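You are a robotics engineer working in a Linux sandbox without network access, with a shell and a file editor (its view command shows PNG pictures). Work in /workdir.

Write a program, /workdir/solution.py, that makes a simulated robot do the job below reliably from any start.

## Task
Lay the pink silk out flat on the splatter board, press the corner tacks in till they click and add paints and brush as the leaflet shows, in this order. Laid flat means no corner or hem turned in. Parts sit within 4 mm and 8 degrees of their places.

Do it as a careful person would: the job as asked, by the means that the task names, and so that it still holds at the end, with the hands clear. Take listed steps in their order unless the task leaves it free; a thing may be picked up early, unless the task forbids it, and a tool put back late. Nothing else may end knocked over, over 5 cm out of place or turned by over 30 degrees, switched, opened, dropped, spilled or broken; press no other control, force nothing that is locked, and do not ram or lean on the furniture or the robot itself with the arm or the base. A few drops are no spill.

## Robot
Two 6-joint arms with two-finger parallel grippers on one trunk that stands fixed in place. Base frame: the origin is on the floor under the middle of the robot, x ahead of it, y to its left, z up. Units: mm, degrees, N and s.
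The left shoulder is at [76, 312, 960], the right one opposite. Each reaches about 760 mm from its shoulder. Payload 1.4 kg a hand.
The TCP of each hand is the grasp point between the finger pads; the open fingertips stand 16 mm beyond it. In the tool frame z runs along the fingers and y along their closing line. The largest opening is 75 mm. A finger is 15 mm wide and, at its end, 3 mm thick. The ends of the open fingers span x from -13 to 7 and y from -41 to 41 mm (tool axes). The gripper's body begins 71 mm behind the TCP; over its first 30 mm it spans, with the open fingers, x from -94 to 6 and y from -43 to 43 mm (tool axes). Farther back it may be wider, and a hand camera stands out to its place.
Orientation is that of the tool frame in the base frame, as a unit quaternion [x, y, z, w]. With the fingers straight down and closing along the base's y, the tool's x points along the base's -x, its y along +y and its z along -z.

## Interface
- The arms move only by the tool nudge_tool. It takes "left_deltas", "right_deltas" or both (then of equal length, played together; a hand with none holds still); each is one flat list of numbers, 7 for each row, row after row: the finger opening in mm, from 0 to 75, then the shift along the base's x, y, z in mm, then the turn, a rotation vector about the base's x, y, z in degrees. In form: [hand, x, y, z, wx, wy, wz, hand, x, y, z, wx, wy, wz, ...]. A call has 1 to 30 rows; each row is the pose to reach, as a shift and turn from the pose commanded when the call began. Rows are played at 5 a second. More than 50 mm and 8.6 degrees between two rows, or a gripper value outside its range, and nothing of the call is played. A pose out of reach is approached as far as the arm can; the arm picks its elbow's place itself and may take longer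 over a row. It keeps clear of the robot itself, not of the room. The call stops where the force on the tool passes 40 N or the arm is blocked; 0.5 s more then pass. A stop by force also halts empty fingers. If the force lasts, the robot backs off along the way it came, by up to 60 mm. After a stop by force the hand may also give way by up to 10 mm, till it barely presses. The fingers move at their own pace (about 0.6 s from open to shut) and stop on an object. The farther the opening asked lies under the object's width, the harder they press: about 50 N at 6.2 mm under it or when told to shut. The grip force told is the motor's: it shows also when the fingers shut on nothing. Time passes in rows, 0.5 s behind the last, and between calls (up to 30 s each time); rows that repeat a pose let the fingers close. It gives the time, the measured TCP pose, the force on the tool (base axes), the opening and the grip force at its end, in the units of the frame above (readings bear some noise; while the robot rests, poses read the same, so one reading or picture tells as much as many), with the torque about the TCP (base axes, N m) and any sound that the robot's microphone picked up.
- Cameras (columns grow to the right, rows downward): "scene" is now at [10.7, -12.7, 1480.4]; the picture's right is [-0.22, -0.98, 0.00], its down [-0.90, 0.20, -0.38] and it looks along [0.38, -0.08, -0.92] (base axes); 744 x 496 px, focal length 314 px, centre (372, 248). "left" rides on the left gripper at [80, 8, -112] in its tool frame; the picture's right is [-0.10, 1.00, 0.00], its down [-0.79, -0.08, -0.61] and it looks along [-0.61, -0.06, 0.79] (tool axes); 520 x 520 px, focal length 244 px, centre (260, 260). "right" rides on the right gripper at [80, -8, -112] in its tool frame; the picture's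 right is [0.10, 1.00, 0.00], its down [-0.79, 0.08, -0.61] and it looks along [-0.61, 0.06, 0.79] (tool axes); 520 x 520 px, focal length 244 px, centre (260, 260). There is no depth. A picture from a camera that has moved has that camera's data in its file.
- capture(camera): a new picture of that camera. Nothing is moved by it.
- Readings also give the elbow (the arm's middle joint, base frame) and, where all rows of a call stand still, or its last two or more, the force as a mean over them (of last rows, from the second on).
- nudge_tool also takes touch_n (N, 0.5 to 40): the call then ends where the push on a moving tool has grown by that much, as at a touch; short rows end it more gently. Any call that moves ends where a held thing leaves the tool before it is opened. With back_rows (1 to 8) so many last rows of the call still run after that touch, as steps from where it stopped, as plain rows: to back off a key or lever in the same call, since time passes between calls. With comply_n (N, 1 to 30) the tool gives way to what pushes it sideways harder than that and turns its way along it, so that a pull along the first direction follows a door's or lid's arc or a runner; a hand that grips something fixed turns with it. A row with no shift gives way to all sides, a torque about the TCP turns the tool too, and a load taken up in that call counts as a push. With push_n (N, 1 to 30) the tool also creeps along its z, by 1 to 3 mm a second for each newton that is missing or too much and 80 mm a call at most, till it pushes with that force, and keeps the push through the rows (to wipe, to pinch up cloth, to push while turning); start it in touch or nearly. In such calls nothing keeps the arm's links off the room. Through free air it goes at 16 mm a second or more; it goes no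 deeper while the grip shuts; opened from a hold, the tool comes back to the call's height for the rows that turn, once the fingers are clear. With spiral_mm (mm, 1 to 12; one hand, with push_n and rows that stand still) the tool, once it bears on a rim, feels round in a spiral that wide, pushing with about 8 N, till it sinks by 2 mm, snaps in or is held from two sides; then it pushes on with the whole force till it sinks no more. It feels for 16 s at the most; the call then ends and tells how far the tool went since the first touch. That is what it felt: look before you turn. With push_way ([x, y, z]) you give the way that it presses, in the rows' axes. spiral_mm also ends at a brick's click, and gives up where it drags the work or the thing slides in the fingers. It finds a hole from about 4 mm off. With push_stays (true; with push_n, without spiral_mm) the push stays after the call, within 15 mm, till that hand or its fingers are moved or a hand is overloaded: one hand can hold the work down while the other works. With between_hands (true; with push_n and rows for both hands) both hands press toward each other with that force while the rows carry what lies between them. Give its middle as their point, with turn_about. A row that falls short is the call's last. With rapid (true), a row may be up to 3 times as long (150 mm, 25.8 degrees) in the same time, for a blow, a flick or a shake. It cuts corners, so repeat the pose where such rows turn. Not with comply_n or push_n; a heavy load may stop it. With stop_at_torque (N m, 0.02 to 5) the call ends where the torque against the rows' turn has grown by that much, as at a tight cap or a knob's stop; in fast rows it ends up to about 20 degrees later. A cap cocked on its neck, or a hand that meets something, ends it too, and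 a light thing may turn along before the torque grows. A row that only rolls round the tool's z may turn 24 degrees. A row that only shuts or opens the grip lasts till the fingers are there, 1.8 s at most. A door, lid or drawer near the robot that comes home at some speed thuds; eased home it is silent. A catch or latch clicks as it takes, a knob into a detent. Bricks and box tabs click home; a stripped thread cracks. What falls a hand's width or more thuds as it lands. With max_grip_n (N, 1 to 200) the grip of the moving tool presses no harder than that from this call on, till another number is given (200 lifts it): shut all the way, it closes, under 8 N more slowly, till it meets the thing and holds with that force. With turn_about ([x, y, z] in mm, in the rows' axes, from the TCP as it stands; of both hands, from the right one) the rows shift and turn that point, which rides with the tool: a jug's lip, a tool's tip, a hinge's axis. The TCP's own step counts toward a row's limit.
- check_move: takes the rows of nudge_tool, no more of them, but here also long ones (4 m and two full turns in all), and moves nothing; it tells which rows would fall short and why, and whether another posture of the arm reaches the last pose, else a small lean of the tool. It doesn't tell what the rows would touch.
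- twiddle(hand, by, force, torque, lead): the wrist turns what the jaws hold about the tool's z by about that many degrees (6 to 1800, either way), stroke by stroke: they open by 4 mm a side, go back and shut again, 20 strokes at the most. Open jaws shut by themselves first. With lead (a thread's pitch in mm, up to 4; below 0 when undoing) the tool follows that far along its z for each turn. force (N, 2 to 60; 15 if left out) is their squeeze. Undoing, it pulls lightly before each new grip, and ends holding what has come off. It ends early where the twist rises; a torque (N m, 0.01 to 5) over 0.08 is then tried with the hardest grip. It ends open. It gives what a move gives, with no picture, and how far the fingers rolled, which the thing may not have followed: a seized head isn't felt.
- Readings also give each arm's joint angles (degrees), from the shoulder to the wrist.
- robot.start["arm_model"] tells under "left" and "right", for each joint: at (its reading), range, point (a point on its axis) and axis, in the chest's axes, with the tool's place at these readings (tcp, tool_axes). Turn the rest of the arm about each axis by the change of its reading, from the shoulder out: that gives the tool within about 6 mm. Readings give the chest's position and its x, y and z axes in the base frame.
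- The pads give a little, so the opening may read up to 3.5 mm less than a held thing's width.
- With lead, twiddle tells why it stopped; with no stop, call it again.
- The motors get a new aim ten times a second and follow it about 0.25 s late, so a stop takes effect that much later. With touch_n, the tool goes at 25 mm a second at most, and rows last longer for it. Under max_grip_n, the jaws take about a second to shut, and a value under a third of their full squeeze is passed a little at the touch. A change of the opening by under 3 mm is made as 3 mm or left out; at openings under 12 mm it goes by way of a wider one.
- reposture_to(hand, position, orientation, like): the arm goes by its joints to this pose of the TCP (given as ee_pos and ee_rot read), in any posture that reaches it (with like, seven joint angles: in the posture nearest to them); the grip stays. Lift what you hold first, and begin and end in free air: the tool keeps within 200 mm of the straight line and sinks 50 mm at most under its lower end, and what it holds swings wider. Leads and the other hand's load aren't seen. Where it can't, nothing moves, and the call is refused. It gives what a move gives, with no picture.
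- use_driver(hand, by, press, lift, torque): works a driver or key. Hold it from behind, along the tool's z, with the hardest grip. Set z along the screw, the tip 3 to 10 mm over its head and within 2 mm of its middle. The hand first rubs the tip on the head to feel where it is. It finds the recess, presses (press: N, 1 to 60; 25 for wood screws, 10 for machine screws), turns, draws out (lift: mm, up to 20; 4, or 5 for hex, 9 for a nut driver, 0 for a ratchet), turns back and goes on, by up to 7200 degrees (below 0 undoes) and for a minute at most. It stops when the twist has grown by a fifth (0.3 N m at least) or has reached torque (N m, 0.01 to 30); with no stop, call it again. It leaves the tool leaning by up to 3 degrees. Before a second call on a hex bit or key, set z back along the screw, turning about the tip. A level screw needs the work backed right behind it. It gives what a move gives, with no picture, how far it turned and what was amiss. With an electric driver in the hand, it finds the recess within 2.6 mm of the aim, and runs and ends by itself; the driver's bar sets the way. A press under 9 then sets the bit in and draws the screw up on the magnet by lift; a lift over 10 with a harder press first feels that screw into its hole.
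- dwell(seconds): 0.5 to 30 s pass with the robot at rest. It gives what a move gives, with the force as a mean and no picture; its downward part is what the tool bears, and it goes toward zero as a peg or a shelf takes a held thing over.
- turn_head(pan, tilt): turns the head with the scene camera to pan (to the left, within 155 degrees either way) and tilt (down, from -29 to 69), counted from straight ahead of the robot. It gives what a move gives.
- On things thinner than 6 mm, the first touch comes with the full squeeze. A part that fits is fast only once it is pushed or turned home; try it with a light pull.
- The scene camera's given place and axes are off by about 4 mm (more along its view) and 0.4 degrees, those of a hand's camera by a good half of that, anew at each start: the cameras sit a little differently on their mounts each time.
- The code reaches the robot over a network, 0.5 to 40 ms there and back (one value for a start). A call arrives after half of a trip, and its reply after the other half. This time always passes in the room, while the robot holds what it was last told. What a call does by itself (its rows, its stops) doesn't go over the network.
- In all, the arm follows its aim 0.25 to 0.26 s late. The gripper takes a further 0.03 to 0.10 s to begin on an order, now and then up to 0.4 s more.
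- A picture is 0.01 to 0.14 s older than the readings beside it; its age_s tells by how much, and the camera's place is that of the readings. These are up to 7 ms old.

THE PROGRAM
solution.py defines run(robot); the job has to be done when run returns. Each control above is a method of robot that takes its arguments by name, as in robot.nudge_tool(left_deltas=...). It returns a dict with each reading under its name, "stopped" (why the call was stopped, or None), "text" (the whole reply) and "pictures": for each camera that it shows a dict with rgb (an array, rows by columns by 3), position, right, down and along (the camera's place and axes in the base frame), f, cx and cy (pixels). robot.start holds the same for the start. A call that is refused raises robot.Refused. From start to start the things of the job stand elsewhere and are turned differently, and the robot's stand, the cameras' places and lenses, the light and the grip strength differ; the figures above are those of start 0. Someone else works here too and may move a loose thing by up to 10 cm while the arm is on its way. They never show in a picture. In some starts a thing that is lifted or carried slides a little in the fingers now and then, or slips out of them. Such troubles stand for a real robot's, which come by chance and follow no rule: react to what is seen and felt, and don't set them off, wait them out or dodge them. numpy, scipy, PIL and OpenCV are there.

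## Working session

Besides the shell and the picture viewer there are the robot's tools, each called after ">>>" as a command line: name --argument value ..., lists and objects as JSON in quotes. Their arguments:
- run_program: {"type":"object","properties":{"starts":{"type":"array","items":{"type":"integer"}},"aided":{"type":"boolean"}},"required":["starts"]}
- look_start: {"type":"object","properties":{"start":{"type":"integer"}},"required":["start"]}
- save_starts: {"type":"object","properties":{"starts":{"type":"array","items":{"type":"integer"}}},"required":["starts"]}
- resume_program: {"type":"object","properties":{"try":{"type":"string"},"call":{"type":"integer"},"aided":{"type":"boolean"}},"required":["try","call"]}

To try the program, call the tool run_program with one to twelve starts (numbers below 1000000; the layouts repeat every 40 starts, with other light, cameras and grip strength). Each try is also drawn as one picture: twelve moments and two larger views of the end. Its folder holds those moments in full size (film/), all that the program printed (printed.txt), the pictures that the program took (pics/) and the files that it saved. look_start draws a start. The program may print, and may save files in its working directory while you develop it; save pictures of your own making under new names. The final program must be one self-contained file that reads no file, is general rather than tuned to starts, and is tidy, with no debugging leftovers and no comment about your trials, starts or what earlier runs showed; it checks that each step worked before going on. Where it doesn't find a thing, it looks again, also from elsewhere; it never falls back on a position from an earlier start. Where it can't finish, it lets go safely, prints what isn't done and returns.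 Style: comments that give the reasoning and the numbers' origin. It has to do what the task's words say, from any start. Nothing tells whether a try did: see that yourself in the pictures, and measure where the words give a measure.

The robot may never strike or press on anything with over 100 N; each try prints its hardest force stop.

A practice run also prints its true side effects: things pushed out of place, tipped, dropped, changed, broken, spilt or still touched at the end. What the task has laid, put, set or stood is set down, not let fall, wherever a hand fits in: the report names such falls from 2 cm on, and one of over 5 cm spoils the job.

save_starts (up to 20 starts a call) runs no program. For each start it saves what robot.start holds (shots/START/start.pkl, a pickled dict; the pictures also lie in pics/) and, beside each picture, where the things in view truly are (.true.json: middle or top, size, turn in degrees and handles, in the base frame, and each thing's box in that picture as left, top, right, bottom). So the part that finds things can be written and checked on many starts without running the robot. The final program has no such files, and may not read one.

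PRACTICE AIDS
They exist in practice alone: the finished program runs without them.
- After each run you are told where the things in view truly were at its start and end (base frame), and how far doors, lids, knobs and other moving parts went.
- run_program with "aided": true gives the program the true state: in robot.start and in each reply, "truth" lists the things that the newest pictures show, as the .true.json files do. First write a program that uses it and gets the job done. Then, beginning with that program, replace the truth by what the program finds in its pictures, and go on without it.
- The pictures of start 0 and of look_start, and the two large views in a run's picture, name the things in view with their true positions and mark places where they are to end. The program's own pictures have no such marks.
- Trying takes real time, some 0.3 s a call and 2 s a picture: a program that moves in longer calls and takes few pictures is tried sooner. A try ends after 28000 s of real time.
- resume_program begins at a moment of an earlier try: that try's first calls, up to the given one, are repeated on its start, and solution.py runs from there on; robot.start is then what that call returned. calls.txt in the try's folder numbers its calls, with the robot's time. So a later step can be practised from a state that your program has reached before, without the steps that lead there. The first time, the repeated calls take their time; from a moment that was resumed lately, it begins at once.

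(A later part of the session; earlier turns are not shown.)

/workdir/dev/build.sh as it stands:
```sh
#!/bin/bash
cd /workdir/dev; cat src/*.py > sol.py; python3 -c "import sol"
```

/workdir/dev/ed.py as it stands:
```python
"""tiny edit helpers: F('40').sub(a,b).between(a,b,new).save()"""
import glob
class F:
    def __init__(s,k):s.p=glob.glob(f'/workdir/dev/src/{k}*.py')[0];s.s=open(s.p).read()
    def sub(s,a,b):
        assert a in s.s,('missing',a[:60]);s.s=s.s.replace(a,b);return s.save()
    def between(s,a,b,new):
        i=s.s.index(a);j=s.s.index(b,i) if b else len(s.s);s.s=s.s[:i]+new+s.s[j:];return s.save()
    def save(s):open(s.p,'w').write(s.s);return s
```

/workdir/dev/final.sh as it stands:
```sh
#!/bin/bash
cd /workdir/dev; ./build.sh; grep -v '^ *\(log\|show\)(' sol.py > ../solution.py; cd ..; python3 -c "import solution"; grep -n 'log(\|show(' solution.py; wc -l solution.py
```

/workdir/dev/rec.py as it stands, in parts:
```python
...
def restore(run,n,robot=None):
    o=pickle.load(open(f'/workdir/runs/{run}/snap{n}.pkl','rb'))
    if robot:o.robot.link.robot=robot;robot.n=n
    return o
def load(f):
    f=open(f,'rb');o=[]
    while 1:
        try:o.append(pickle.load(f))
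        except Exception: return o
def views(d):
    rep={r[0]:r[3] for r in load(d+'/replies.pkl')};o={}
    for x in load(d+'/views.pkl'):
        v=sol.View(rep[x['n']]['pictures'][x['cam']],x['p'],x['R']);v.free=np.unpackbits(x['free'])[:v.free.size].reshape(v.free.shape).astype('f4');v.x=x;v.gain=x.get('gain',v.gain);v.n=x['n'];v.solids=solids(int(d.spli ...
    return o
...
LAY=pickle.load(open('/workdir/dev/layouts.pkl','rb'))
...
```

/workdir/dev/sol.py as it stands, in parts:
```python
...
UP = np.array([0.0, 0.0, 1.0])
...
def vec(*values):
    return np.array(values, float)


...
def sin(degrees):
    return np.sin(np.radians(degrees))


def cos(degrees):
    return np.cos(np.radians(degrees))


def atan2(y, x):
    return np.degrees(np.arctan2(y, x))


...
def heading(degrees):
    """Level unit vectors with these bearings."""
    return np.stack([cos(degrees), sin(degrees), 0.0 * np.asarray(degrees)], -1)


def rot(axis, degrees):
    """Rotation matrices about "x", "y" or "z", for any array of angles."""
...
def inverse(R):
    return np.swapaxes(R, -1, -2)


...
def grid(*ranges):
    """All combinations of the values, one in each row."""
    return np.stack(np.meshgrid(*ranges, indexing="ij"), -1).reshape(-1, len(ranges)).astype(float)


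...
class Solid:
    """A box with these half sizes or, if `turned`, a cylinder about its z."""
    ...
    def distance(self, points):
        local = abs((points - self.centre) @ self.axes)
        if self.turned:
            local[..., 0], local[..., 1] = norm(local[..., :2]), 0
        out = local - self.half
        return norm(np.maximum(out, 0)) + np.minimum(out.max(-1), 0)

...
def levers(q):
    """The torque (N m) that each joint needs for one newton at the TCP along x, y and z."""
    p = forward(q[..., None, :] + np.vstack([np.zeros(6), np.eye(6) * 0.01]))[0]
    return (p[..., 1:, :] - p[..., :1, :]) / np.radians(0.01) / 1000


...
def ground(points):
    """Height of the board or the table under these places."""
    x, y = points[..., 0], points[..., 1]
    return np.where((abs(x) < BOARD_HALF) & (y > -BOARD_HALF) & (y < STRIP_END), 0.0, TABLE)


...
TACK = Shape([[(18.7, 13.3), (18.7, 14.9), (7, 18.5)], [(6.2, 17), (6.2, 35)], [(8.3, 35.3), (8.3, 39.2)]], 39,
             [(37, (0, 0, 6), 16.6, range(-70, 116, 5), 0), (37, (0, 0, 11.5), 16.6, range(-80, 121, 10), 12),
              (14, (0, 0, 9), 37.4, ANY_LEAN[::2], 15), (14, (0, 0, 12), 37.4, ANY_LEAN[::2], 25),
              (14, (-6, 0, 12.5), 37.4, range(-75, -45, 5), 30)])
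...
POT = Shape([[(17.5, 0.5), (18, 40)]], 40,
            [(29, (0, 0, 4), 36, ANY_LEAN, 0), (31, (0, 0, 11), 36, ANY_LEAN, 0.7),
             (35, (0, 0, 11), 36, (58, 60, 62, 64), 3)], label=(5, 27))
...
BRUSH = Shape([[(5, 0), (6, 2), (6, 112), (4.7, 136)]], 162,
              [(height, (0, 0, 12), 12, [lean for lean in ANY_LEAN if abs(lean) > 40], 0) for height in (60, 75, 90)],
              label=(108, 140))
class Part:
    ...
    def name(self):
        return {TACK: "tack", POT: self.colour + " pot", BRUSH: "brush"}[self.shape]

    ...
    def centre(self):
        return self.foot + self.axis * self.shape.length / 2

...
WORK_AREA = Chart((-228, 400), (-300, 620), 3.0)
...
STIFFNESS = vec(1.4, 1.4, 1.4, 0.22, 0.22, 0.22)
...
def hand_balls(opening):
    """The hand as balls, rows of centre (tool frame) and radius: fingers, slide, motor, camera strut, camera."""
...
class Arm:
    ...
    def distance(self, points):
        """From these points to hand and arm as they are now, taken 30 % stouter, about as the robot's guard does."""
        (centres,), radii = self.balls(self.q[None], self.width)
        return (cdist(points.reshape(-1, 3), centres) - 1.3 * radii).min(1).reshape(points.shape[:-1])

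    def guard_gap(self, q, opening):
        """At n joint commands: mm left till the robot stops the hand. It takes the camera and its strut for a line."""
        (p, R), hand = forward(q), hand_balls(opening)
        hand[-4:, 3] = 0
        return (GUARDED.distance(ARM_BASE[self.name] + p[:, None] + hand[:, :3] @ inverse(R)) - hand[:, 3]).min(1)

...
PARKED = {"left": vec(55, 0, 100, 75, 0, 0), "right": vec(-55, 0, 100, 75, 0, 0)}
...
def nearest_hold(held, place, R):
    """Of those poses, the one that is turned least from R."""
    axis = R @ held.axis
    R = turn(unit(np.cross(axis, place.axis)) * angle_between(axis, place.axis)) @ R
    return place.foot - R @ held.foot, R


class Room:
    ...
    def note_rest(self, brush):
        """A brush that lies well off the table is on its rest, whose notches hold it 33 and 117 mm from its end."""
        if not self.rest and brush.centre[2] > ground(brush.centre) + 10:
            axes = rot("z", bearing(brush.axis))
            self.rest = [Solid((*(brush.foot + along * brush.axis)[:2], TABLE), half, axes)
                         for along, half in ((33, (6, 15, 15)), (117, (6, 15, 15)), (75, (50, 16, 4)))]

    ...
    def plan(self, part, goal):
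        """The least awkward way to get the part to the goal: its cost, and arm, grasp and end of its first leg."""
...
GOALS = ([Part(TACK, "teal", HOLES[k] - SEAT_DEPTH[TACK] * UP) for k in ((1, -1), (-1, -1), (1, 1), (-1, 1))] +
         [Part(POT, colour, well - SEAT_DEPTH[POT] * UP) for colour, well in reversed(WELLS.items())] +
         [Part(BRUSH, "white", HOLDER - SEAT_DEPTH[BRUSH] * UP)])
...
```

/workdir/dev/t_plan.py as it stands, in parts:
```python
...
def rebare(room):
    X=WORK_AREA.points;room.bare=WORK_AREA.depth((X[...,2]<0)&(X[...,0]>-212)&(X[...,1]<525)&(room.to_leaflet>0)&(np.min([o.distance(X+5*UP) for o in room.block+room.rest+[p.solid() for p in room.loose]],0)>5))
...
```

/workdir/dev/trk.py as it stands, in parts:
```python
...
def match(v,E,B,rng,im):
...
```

```bash
cd /workdir/dev; cat > t_slide.py <<'E'
import rec,sol,glob,re,sys
from sol import *
rows=[]
for d in sorted(glob.glob('/workdir/runs/0[345]*_start*')):
    try:L=open(d+'/out.txt').read().split('\n');V={x['n']:x for x in rec.load(d+'/views.pkl')}
    except Exception:continue
    plans=[k for k,l in enumerate(L) if '] plan ' in l]+[len(L)]
    for a,b in zip(plans,plans[1:]):
        m=re.match(r'\[(\d+) .*plan (\S+) (\w+) (\S+) \[(.*?)\]',L[a])
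        c=np.array(m[5].split(),float)
        if abs(abs(c[0])-131)>1 or abs(abs(c[1])-95)>1 or float(m[4])>-25:continue
        seg=L[a:b];H=[int(re.match(r'\[(\d+)',l)[1]) for l in seg if '] held <tack' in l]
        if len(H)<2:continue
        x=V.get(H[1]-1) if V.get(H[1]-1,{}).get('cam')==m[3] else V.get(H[1])
        if not x or not x.get('held'):continue
        held=Part(TACK,'teal',*x['held']);p,R=nearest_hold(held,Part(TACK,'teal',vec(c[0],c[1],-10.5)),x['tcp'][1])
        low=(p+grid((-94,),(-43,43),[-71])@R.T);hb=hand_balls(16);cb=p+hb[:,:3]@R.T
        pr=[re.search(r'pressed (\d+) \[.*?\] (\w+)',l).groups() for l in seg if '] pressed' in l]
        rows.append((low[:,2].min(),d[-14:],m[3],m[4],c[:2],round(float(atan2(-held.axis[0],-held.axis[2])),1),'low',low[low[:,2].argmin()].round(0),(cb[:,2]-hb[:,3]).min().round(1),'stirs',sum('] stir' in l for l in seg),pr,[l.split('TROUBLE')[1] for l in seg if 'TROUBLE' in l][:1]))
for r in sorted(rows,key=lambda r:r[0]):print(*r[1:])
E
python3 t_slide.py
```

```text
s/054_start622 left -50.0 [131.  95.] -53.3 low [ 7. 62. -5.] -3.8 stirs 18 [] [' the tack does not go into its seat']
s/054_start422 left -50.0 [131.  95.] -50.5 low [57. -8.  2.] 2.7 stirs 19 [] [' the tack does not go into its seat']
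s/044_start422 left -50.0 [131.  95.] -50.1 low [ 55. -10.   4.] 4.3 stirs 10 [] [' the tack does not go into its seat']
s/054_start408 left -45.0 [-131.   95.] -47.0 low [-57. 199.  11.] 10.6 stirs 0 [('36', 'False')] [' the tack is not home in its seat']
s/044_start408 left -45.0 [-131.   95.] -46.6 low [ -6. 129.  12.] 11.3 stirs 0 [('36', 'False')] [' the tack is not home in its seat']
ns/031_start48 left -45.0 [-131.   95.] -45.5 low [ -6. 130.  13.] 12.6 stirs 0 [('30', 'False')] [' the tack is not home in its seat']
ns/031_start62 left -45.0 [131.  95.] -45.2 low [ 68. -15.  15.] 13.4 stirs 1 [('27', 'True')] []
s/032_start108 left -40.0 [-131.   95.] -43.2 low [-75. 211.  20.] 14.1 stirs 0 [('15', 'True')] []
ns/048_start24 left -40.0 [-131.   95.] -42.6 low [-87. 215.  20.] 12.9 stirs 0 [('15', 'True')] []
ns/034_start64 left -40.0 [-131.   95.] -41.4 low [-84. 217.  23.] 13.4 stirs 0 [('15', 'True')] []
ns/041_start79 left -35.0 [-131.   95.] -37.8 low [-67. 205.  31.] 14.0 stirs 0 [('15', 'True')] []
ns/050_start26 left -30.0 [-131.  -95.] -30.9 low [-33. -13.  44.] 13.3 stirs 0 [] [' injected']
ns/048_start66 left -30.0 [-131.  -95.] -30.4 low [-32. -13.  44.] 13.0 stirs 0 [('18', 'True')] []
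ns/047_start66 left -30.0 [-131.  -95.] -30.7 low [-32. -13.  45.] 13.2 stirs 0 [('18', 'True')] []
ns/047_start75 left -30.0 [-131.  -95.] -30.1 low [ -5. -84.  45.] 12.9 stirs 1 [('18', 'True')] []
ns/050_start26 left -30.0 [-131.  -95.] -30.2 low [-31. -12.  47.] 14.9 stirs 0 [('15', 'True')] []
ns/047_start66 left -25.0 [-131.   95.] -26.7 low [-18. 149.  54.] 14.1 stirs 0 [('15', 'True')] []
ns/031_start69 left -25.0 [-131.  -95.] -24.3 low [-14. -52.  57.] 12.7 stirs 0 [('12', 'True')] []
```

```bash
cd /workdir/dev; cat t_plan.py; echo ------; cat t_mc.py; echo -----; cat t_mc2.py; nproc; free -g
```

```text
import sys,time;sys.path.insert(0,'/workdir/dev')
import rec,sol,pickle,cv2
from sol import *
class L:pass
AX=pickle.load(open('/workdir/dev/tackaxes.pkl','rb'));ERR=pickle.load(open('/workdir/dev/errs.pkl','rb'))
def make(k,v):
    B,T=rec.LAY[k];l=L();l.reply=pickle.load(open(f'/workdir/shots/{k}/start.pkl','rb'))
    arms=[Arm(l,n) for n in HANDS]
    for j,a in enumerate(arms):
        a.base=a.base-B;a.errors=ERR[(k+5*j)%12].copy()
        q=backward(vec(230,a.side*280,780)-ARM_BASE[a.name],tool(0,-10,0));a.errors[SEAT]-=a.pose(q)[0]+B-(230+2,a.side*280,780+2)
    room=Room(arms);room.mask(v);room.chart([v])
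    for a in arms:a.q=PARKED[a.name]
    for t in T:
        n=t['name']
        if 'centre' not in t:continue
        c=vec(*t['centre'])-B
        if 'pot' in n:room.loose.append(Part(POT,n.split()[0],c-20*UP))
        if n=='silk tack':ax=sin(t['tilt'])*heading(AX.get((k,tuple(t['centre'])),0))+cos(t['tilt'])*UP;room.loose.append(Part(TACK,'teal',c-19.5*ax,ax))
        if 'white' in n:ax=heading(t['yaw']+90);room.loose.append(Part(BRUSH,'white',c-81*ax,ax));room.note_rest(room.loose[-1])
        if 'block' in n:room.seen=room.block;room.block=[Solid(c,(55,55,9),rot('z',t['yaw']))]
    room.to_leaflet=np.float32(Solid((400,40-50*(k in(17,32)),0),(215,210,500)).distance(WORK_AREA.points))
    return room
def rebare(room):
    X=WORK_AREA.points;room.bare=WORK_AREA.depth((X[...,2]<0)&(X[...,0]>-212)&(X[...,1]<525)&(room.to_leaflet>0)&(np.min([o.distance(X+5*UP) for o in room.block+room.rest+[p.solid() for p in room.loose]],0)>5))
if __name__=='__main__':
  for k,v in rec.scenes([int(a) for a in sys.argv[1:]] or range(40)):
    room=make(k,v);s='';t0=time.time();rebare(room)
    for goal in GOALS:
        parts=[p for p in room.loose if p.name==goal.name]
        if not parts: s+=' |none';continue
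        part=parts[0] if len(parts)==1 else min(parts,key=lambda p:room.plan(p,goal)[0])
        s+=' |'+part.colour[:3]*(part.shape is not TACK)
        for leg in range(3):
            c,arm,held,to=room.plan(part,goal)
            if c==np.inf:s+=f' XXXX{(part.centre+rec.LAY[k][0])[:2].round()}';break
            s+=f' {arm.name[0]}{atan2(-held.axis[0],-held.axis[2]):.0f}'+'D'*(held.girth==37.4)+(f'({c:.0f})' if leg==0 else '')
            room.loose.remove(part);part=to;room.loose.append(part)
            if to is goal:break
        room.loose.remove(part);room.placed.append(goal)
    print(k,f'{time.time()-t0:.0f}s',s,flush=True)
------
from t_plan import *
def case(k,v,seed):
    rng=np.random.default_rng(seed*100+k);room=make(k,v)
    kind=[TACK,TACK,POT,BRUSH,TACK][seed%5]
    parts=[p for p in room.loose if p.shape is kind];part=parts[rng.integers(len(parts))];room.loose.remove(part)
    for _ in range(500):
        c=part.centre+heading(rng.uniform(0,360))*rng.uniform(30,100)
        tilt={TACK:rng.choice([35,35,113]),POT:rng.choice([0,0,90]),BRUSH:90}[kind]
        way=rng.uniform(0,360) if kind is not BRUSH else bearing(part.axis)+rng.uniform(-40,40)
        new=part.resting(c,sin(tilt)*heading(way)+cos(tilt)*UP,ground(c));pts=np.vstack(new.pieces+[new.foot,new.centre])
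        if np.ptp(ground(pts))==0 and pts[:,0].min()>-205 and pts[:,1].max()<525 and sample(room.to_leaflet,WORK_AREA.pixel(pts)).min()>5 and min(o.distance(pts).min() for o in room.block+room.rest+[room.holder]+[p.solid() for p in room.loose])>4 and not(ground(c)==0 and c[1]>150):break
    else:return None
    g=[i for i,goal in enumerate(GOALS) if goal.name==new.name][-1]
    room.placed=GOALS[:g];room.loose=[p for p in room.loose if p.name not in [q.name for q in room.placed]]+[new]
    rebare(room);return room,new,GOALS[g]
def chain(room,part,goal):
    s='';c0=None
    for leg in range(4):
        c,arm,held,to=room.plan(part,goal);c0=c0 or c
        if c==np.inf:return 'FAIL'+s
        s+=f' {arm.name[0]}{atan2(-held.axis[0],-held.axis[2]):.0f}'+'D'*(held.girth==37.4)+f'({c:.0f})'
        room.loose.remove(part);part=to;room.loose.append(part)
        if to is goal:return ('ok  ' if c0<60 else 'hard')+s
    return 'LONG'+s
if __name__=='__main__':
  for k,v in rec.scenes(range(int(sys.argv[1]),40,2)):
    for seed in range(int(sys.argv[2]),int(sys.argv[3])):
        x=case(k,v,seed)
        if x:
            room,part,goal=x
            print(k,seed,part.name,(part.centre+rec.LAY[k][0]).round(),f'{angle_between(part.axis,UP):.0f}@{bearing(part.axis):.0f}',chain(*x),flush=True)
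-----
from t_mc import *
cases=[tuple(map(int,l.split()[:2])) for l in open(sys.argv[1]) if any(w in l for w in sys.argv[2].split(','))]
for k,seed in cases:
    (k,v),=rec.scenes([k]);x=case(k,v,seed);room,part,goal=x;t0=time.time()
    print(k,seed,part.name,(part.centre+rec.LAY[k][0]).round(),f'{angle_between(part.axis,UP):.0f}@{bearing(part.axis):.0f}',chain(*x),f'{time.time()-t0:.0f}s',flush=True)
2
               total        used        free      shared  buff/cache   available
Mem:               3           0           2           0           1           3
Swap:              0           0           0
```

```bash
cd /workdir/dev; export OMP_NUM_THREADS=1 OPENBLAS_NUM_THREADS=1; (timeout 560 python3 t_plan.py $(seq 0 2 39) > /tmp/p0a.txt 2>&1 &) ; timeout 560 python3 t_plan.py $(seq 1 2 39) > /tmp/p0b.txt 2>&1; sleep 5; cat /tmp/p0a.txt /tmp/p0b.txt | sort -n | cut -d'|' -f1-5
```

```text
0 48s  | r45(4) | l40(5) | r50(6) | l5(4) 
1 39s  | r40(5) | l30(3) | l45(4) | l10(3) 
2 38s  | r45(4) | l10(2) | l45(5) | l5(4) 
3 61s  | r45(4) | l20(2) | l50(5) | l10(2) 
4 78s  | l10(11) r45 | l40(3) | l40(5) | l0(5) 
5 48s  | r40(4) | l45(3) | r55(5) | l-35(7) 
6 36s  | r45(4) | l30(3) | l40(4) | l0(5) 
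7 49s  | r50(4) | l45(4) | l55(5) | l10(4) 
8 40s  | l45(4) | l10(3) | l40(6) | l-40(7) 
9 37s  | r45(4) | l45(4) | l40(5) | l-40(7) 
10 21s  | l50(5) | l15(2) | l40(6) |none 
11 33s  | r50(4) | r10(3) | r45(5) | r35(5) 
12 77s  | r45(4) | l40(3) | r55(5) | l10(7) 
13 45s  | r50(4) | l35(4) | r55(7) | l-40(8) 
14 65s  | r50(5) | l20(2) | l45(5) | l0(5) 
15 33s  | l45(4) | l10(3) | l45(4) | l10(3) 
16 50s  | l50(4) | l20(4) | r45(5) | l-10(5) 
17 37s  | r45(4) | l10(3) | l40(6) | l0(5) 
18 43s  | r65(6) | l25(3) | l40(6) | l-30(8) 
19 57s  | l50(4) | l10(3) | l-30(8) | l-10(6) 
21 40s  | r45(4) | l25(3) | l40(5) | l10(4) 
23 57s  | r65(8) | l20(2) | l45(4) | l10(2) 
```

```bash
cd /workdir/dev; python3 - <<'E'
from ed import F
F('50').sub('''            cost += np.clip(3 - arm.guard_gap(q - 24 * levers(q) @ UP / STIFFNESS, held.girth), 0, 40) / 3
''','''            cost += np.clip(3 - arm.guard_gap(q - 24 * levers(q) @ UP / STIFFNESS, held.girth), 0, 40) / 3
            # That also bends the wrist by some degrees, and the slide must not come down on the board in its stead.
            slide = p[:, None] + SLIDE_EDGE @ inverse(R)
            cost += 3 * np.maximum(20 - (slide[..., 2] - ground(slide)).min(1), 0)
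''').sub('''# The fingers open this much wider than what they take.
''','''# The edge of the fingers' slide (tool frame) that is lowest when the hand leans back.
SLIDE_EDGE = grid([-94], (-43, 0, 43), [-71])
# The fingers open this much wider than what they take.
''')
E
sed -i 's/# That also bends the wrist by some degrees, and the slide must not come down on the board in its stead./# The press also bends the wrist, and the slide must not come down on the board in place of the tack./' src/50_room.py
./build.sh; sed -i 's/    for goal in GOALS:/    for goal in GOALS[:int(__import__("os").environ.get("N",9))]:/' t_plan.py
export OMP_NUM_THREADS=1 OPENBLAS_NUM_THREADS=1 N=4; (timeout 560 python3 t_plan.py 8 22 24 26 28 35 39 20 25 27 29 30 31 > /tmp/p1a.txt 2>&1 &) ; timeout 560 python3 t_plan.py 9 13 19 32 33 34 36 37 38 5 18 > /tmp/p1b.txt 2>&1; sleep 30; cat /tmp/p1a.txt /tmp/p1b.txt | sort -n
```

```text
5 40s  | r40(4) | l45(3) | r55(5) | l-35(7)
8 35s  | l45(4) | l10(3) | l40(6) | l-40(7)
9 33s  | r45(4) | l45(4) | l40(5) | l-40(7)
13 38s  | r50(4) | l35(4) | r55(7) | l-40(8)
18 37s  | r65(6) | l25(3) | l40(6) | l-30(8)
19 49s  | l50(4) | l10(3) | l-30(8) | l-10(6)
20 88s  | l10(11) r45 | l20(2) | l45(5) | l0(5)
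22 53s  | l50(5) | l10(4) | l-40(8) | r-75D(27) l0
24 28s  | r45(4) | l25(3) | r45(4) | l-40(7)
25 23s  | l55(5) | l15(2) | l50(5) | l10(4)
26 43s  | r45(4) | l40(6) | l45(4) | l0(5)
28 28s  | l50(4) | l10(3) | l45(4) | l-40(7)
32 26s  | r40(4) | l45(4) | r45(4) | l10(5)
33 44s  | l55(6) | l-20(6) | l40(6) | l0(5)
34 29s  | r45(4) | l10(3) | l45(6) | l0(5)
35 50s  | r45(4) | l-25(6) | l35(5) | l-75D(85) r-25
36 32s  | r40(4) | l45(3) | r45(5) | l10(3)
37 27s  | l40(4) | l-25(7) | l45(6) | l0(4)
38 41s  | r45(5) | l40(4) | l55(5) | l10(3)
39 57s  | r60(7) | l25(2) | l40(5) | l-40(7)
```

```bash
cd /workdir/dev; grep -n "SLIDE_EDGE" src/*.py; grep -h "found\|plan" ../runs/054_start622/out.txt | head -16 | cut -c1-150; grep -h "found\|plan" ../runs/054_start408/out.txt | head -16 | cut -c1-150; ls ../runs/054*/snap*
```

```text
src/50_room.py:10:SLIDE_EDGE = grid([-94], (-43, 0, 43), [-71])
src/50_room.py:202:            slide = p[:, None] + SLIDE_EDGE @ inverse(R)
[285 435s] found <tack [  0.8 314.   -0.2] tilt 0@38 q0.93 err [-0.2 -0.   0.8] t0>
[285 435s] found <tack [-180.4  306.3   -3.9] tilt 35@174 q0.90 err [ 0.6 -0.7  0.1] t35>
[285 435s] found <tack [-195.4  424.3   -1. ] tilt 0@151 q0.89 err [ 0.6 -0.7 -0. ] t0>
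[285 435s] found <tack [-114.5  267.6   -4.7] tilt 114@-89 q0.83 err [ 0.5 -0.4  0.3] t113>
[285 435s] found <brush [ 57.2 462.4  -5.7] tilt 90@10 q0.97 err [ 1.2 -0.6  0.3] t90>
[285 435s] found <yellow pot [-132.6  477.     0.2] tilt 1@155 q0.90 err [-0.6 -1.   0.2] t0>
[285 435s] found <black pot [ 60.8 400.8  -0.6] tilt 0@79 q0.87 err [ 0.8 -0.2 -0.6] t0>
[285 435s] found <blue pot [-67.1 513.4  -1.4] tilt 0@38 q0.86 err [ 0.9 -0.6 -1.4] t0>
[285 435s] found <red pot [ 63.1 286.3  -0.6] tilt 0@-7 q0.96 err [ 1.1 -0.7 -0.6] t0>
[291 462s] plan 5.42 left 55.0 [131. -95.   9.] [0. 0. 1.]
[336 530s] plan 3.65 left 15.0 [-131.  -95.    9.] [0. 0. 1.]
[382 591s] plan 13.48 left -50.0 [131.  95.   9.] [0. 0. 1.]
[580 847s] found <tack [-181.3  307.3   -4. ] tilt 34@174 q0.97 err [-0.3  0.3 -0. ] t35>
[580 847s] found <tack [-114.7  268.    -4. ] tilt 113@-90 q0.84 err [0.3 0.  1. ] t113>
[580 847s] found <brush [ 56.9 463.2  -7. ] tilt 90@10 q0.83 err [ 0.9  0.2 -1. ] t90>
[580 847s] found <yellow pot [-131.5  478.8   -1.4] tilt 0@84 q0.96 err [ 0.5  0.8 -1.4] t0>
[156 248s] found <tack [-46.1 253.1  -2.6] tilt 40@90 q0.98 err [-0.1  0.1  0.4] t41>
[156 248s] found <tack [  7.5 396.4   0.5] tilt 1@-142 q0.96 err [-0.5 -0.6  1.5] t0>
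[156 248s] found <tack [ 83.7 517.9  -1.7] tilt 1@165 q0.92 err [ 1.7  0.9 -0.7] t0>
[156 248s] found <tack [-172.1  404.9   -4.7] tilt 35@174 q0.91 err [ 0.9 -0.1 -0.7] t36>
[156 248s] found <brush [  4.4 457.5  -5.1] tilt 90@1 q0.93 err [ 1.4 -0.5  0.9] t90>
[156 248s] found <yellow pot [159.5 259.6  -0.6] tilt 0@160 q0.88 err [ 1.5 -0.4 -0.6] t0>
[156 248s] found <black pot [ 30.  323.1  -0. ] tilt 0@155 q0.78 err [ 0.   0.1 -0. ] t0>
[156 248s] found <blue pot [105.7 389.2  -1.1] tilt 1@-63 q0.87 err [ 1.7  0.2 -1.1] t0>
[156 248s] found <red pot [-157.3  465.5   -0.6] tilt 1@-92 q0.81 err [ 0.7 -0.5 -0.6] t0>
[162 280s] plan 3.17 left 40.0 [131. -95.   9.] [0. 0. 1.]
[208 339s] plan 3.15 left 10.0 [-131.  -95.    9.] [0. 0. 1.]
[255 399s] plan 4.65 left 15.0 [131.  95.   9.] [0. 0. 1.]
[300 453s] plan 7.87 left -45.0 [-131.   95.    9.] [0. 0. 1.]
[372 554s] found <tack [-130.9   95.1    8.7] tilt 1@-41 q0.85 err [ 0.1  0.1 -0.3] t0>
[372 554s] found <brush [  4.2 457.5  -4.7] tilt 90@1 q0.97 err [ 1.2 -0.5  1.3] t90>
[372 554s] found <yellow pot [157.9 260.5   0.1] tilt 0@-65 q0.89 err [-0.1  0.5  0.1] t0>
../runs/054_start408/snap145.pkl
../runs/054_start422/snap160.pkl
../runs/054_start622/snap274.pkl
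../runs/054_start623/snap123.pkl
```

```bash
cd /workdir/dev; cat > t_slide2.py <<'E'
import rec,sol,glob,re,sys
from sol import *
from t_plan import rebare
run=sys.argv[1];n=int(glob.glob(f'/workdir/runs/{run}/snap*.pkl')[0].split('snap')[1][:-4])
o=rec.restore(run,n);room=o.room
V=rec.views('/workdir/runs/'+run) if 0 else None
L=open(f'/workdir/runs/{run}/out.txt').read().split('\n');first=[l for l in L if '] found' in l];tag=first[0].split(']')[0]
for l in first:
    if not l.startswith(tag):break
    m=re.search(r'<(.*?) \[(.*?)\] tilt (\d+)@(-?\d+)',l);c=np.array(m[2].split(),float);ax=sin(float(m[3]))*heading(float(m[4]))+cos(float(m[3]))*UP
    sh={'tack':TACK,'brush':BRUSH}.get(m[1],POT);room.loose.append(Part(sh,{TACK:'teal',BRUSH:'white'}.get(sh,m[1].split()[0]),c-ax*sh.length/2,ax))
    if sh is BRUSH:room.note_rest(room.loose[-1])
k=int(run.split('start')[1])%40;B,T=rec.LAY[k];t=[t for t in T if 'block' in t['name']][0]
room.block=[Solid(vec(*t['centre'])-B,(55,55,9),rot('z',t['yaw']))]
room.to_leaflet=np.float32(Solid((400,40,0),(215,210,500)).distance(WORK_AREA.points));rebare(room)
for a in room.arms:a.q=PARKED[a.name]
s=''
for goal in GOALS[:4]:
    parts=[p for p in room.loose if p.name==goal.name]
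    part=parts[0] if len(parts)==1 else min(parts,key=lambda p:room.plan(p,goal)[0])
    s+=' |'
    for leg in range(3):
        c,arm,held,to=room.plan(part,goal)
        if c==np.inf:s+=' XXXX';break
        s+=f' {arm.name[0]}{atan2(-held.axis[0],-held.axis[2]):.0f}'+'D'*(held.girth==37.4)+f'({c:.0f})->{to.centre[:2].round()}'
        room.loose.remove(part);part=to;room.loose.append(part)
        if to is goal:break
    room.loose.remove(part);room.placed.append(goal)
print(run,s)
E
export OMP_NUM_THREADS=1 OPENBLAS_NUM_THREADS=1; (python3 t_slide2.py 054_start622 &  python3 t_slide2.py 054_start408; wait; python3 t_slide2.py 054_start422)
```

```text
054_start408  | l50(4)->[131. -95.] | l10(3)->[-131.  -95.] | l40(6)->[131.  95.] | l-40(9)->[-131.   95.]
054_start622  | l55(6)->[131. -95.] | l15(4)->[-131.  -95.] | r75(14)->[  12. -228.] r50(3)->[131.  95.] | r-75D(28)->[-132. -228.] l0(3)->[-131.   95.]
054_start422  | l55(6)->[131. -95.] | l15(4)->[-131.  -95.] | r70(14)->[  12. -228.] r50(3)->[131.  95.] | r-75D(27)->[-132. -228.] l0(3)->[-131.   95.]
```

```bash
cd /workdir; dev/final.sh; awk 'length>120' solution.py | wc -l; cp solution.py dev/solution_055.py; rm -rf dev/src_055; cp -r dev/src dev/src_055
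```

```text
2204 solution.py
0
```

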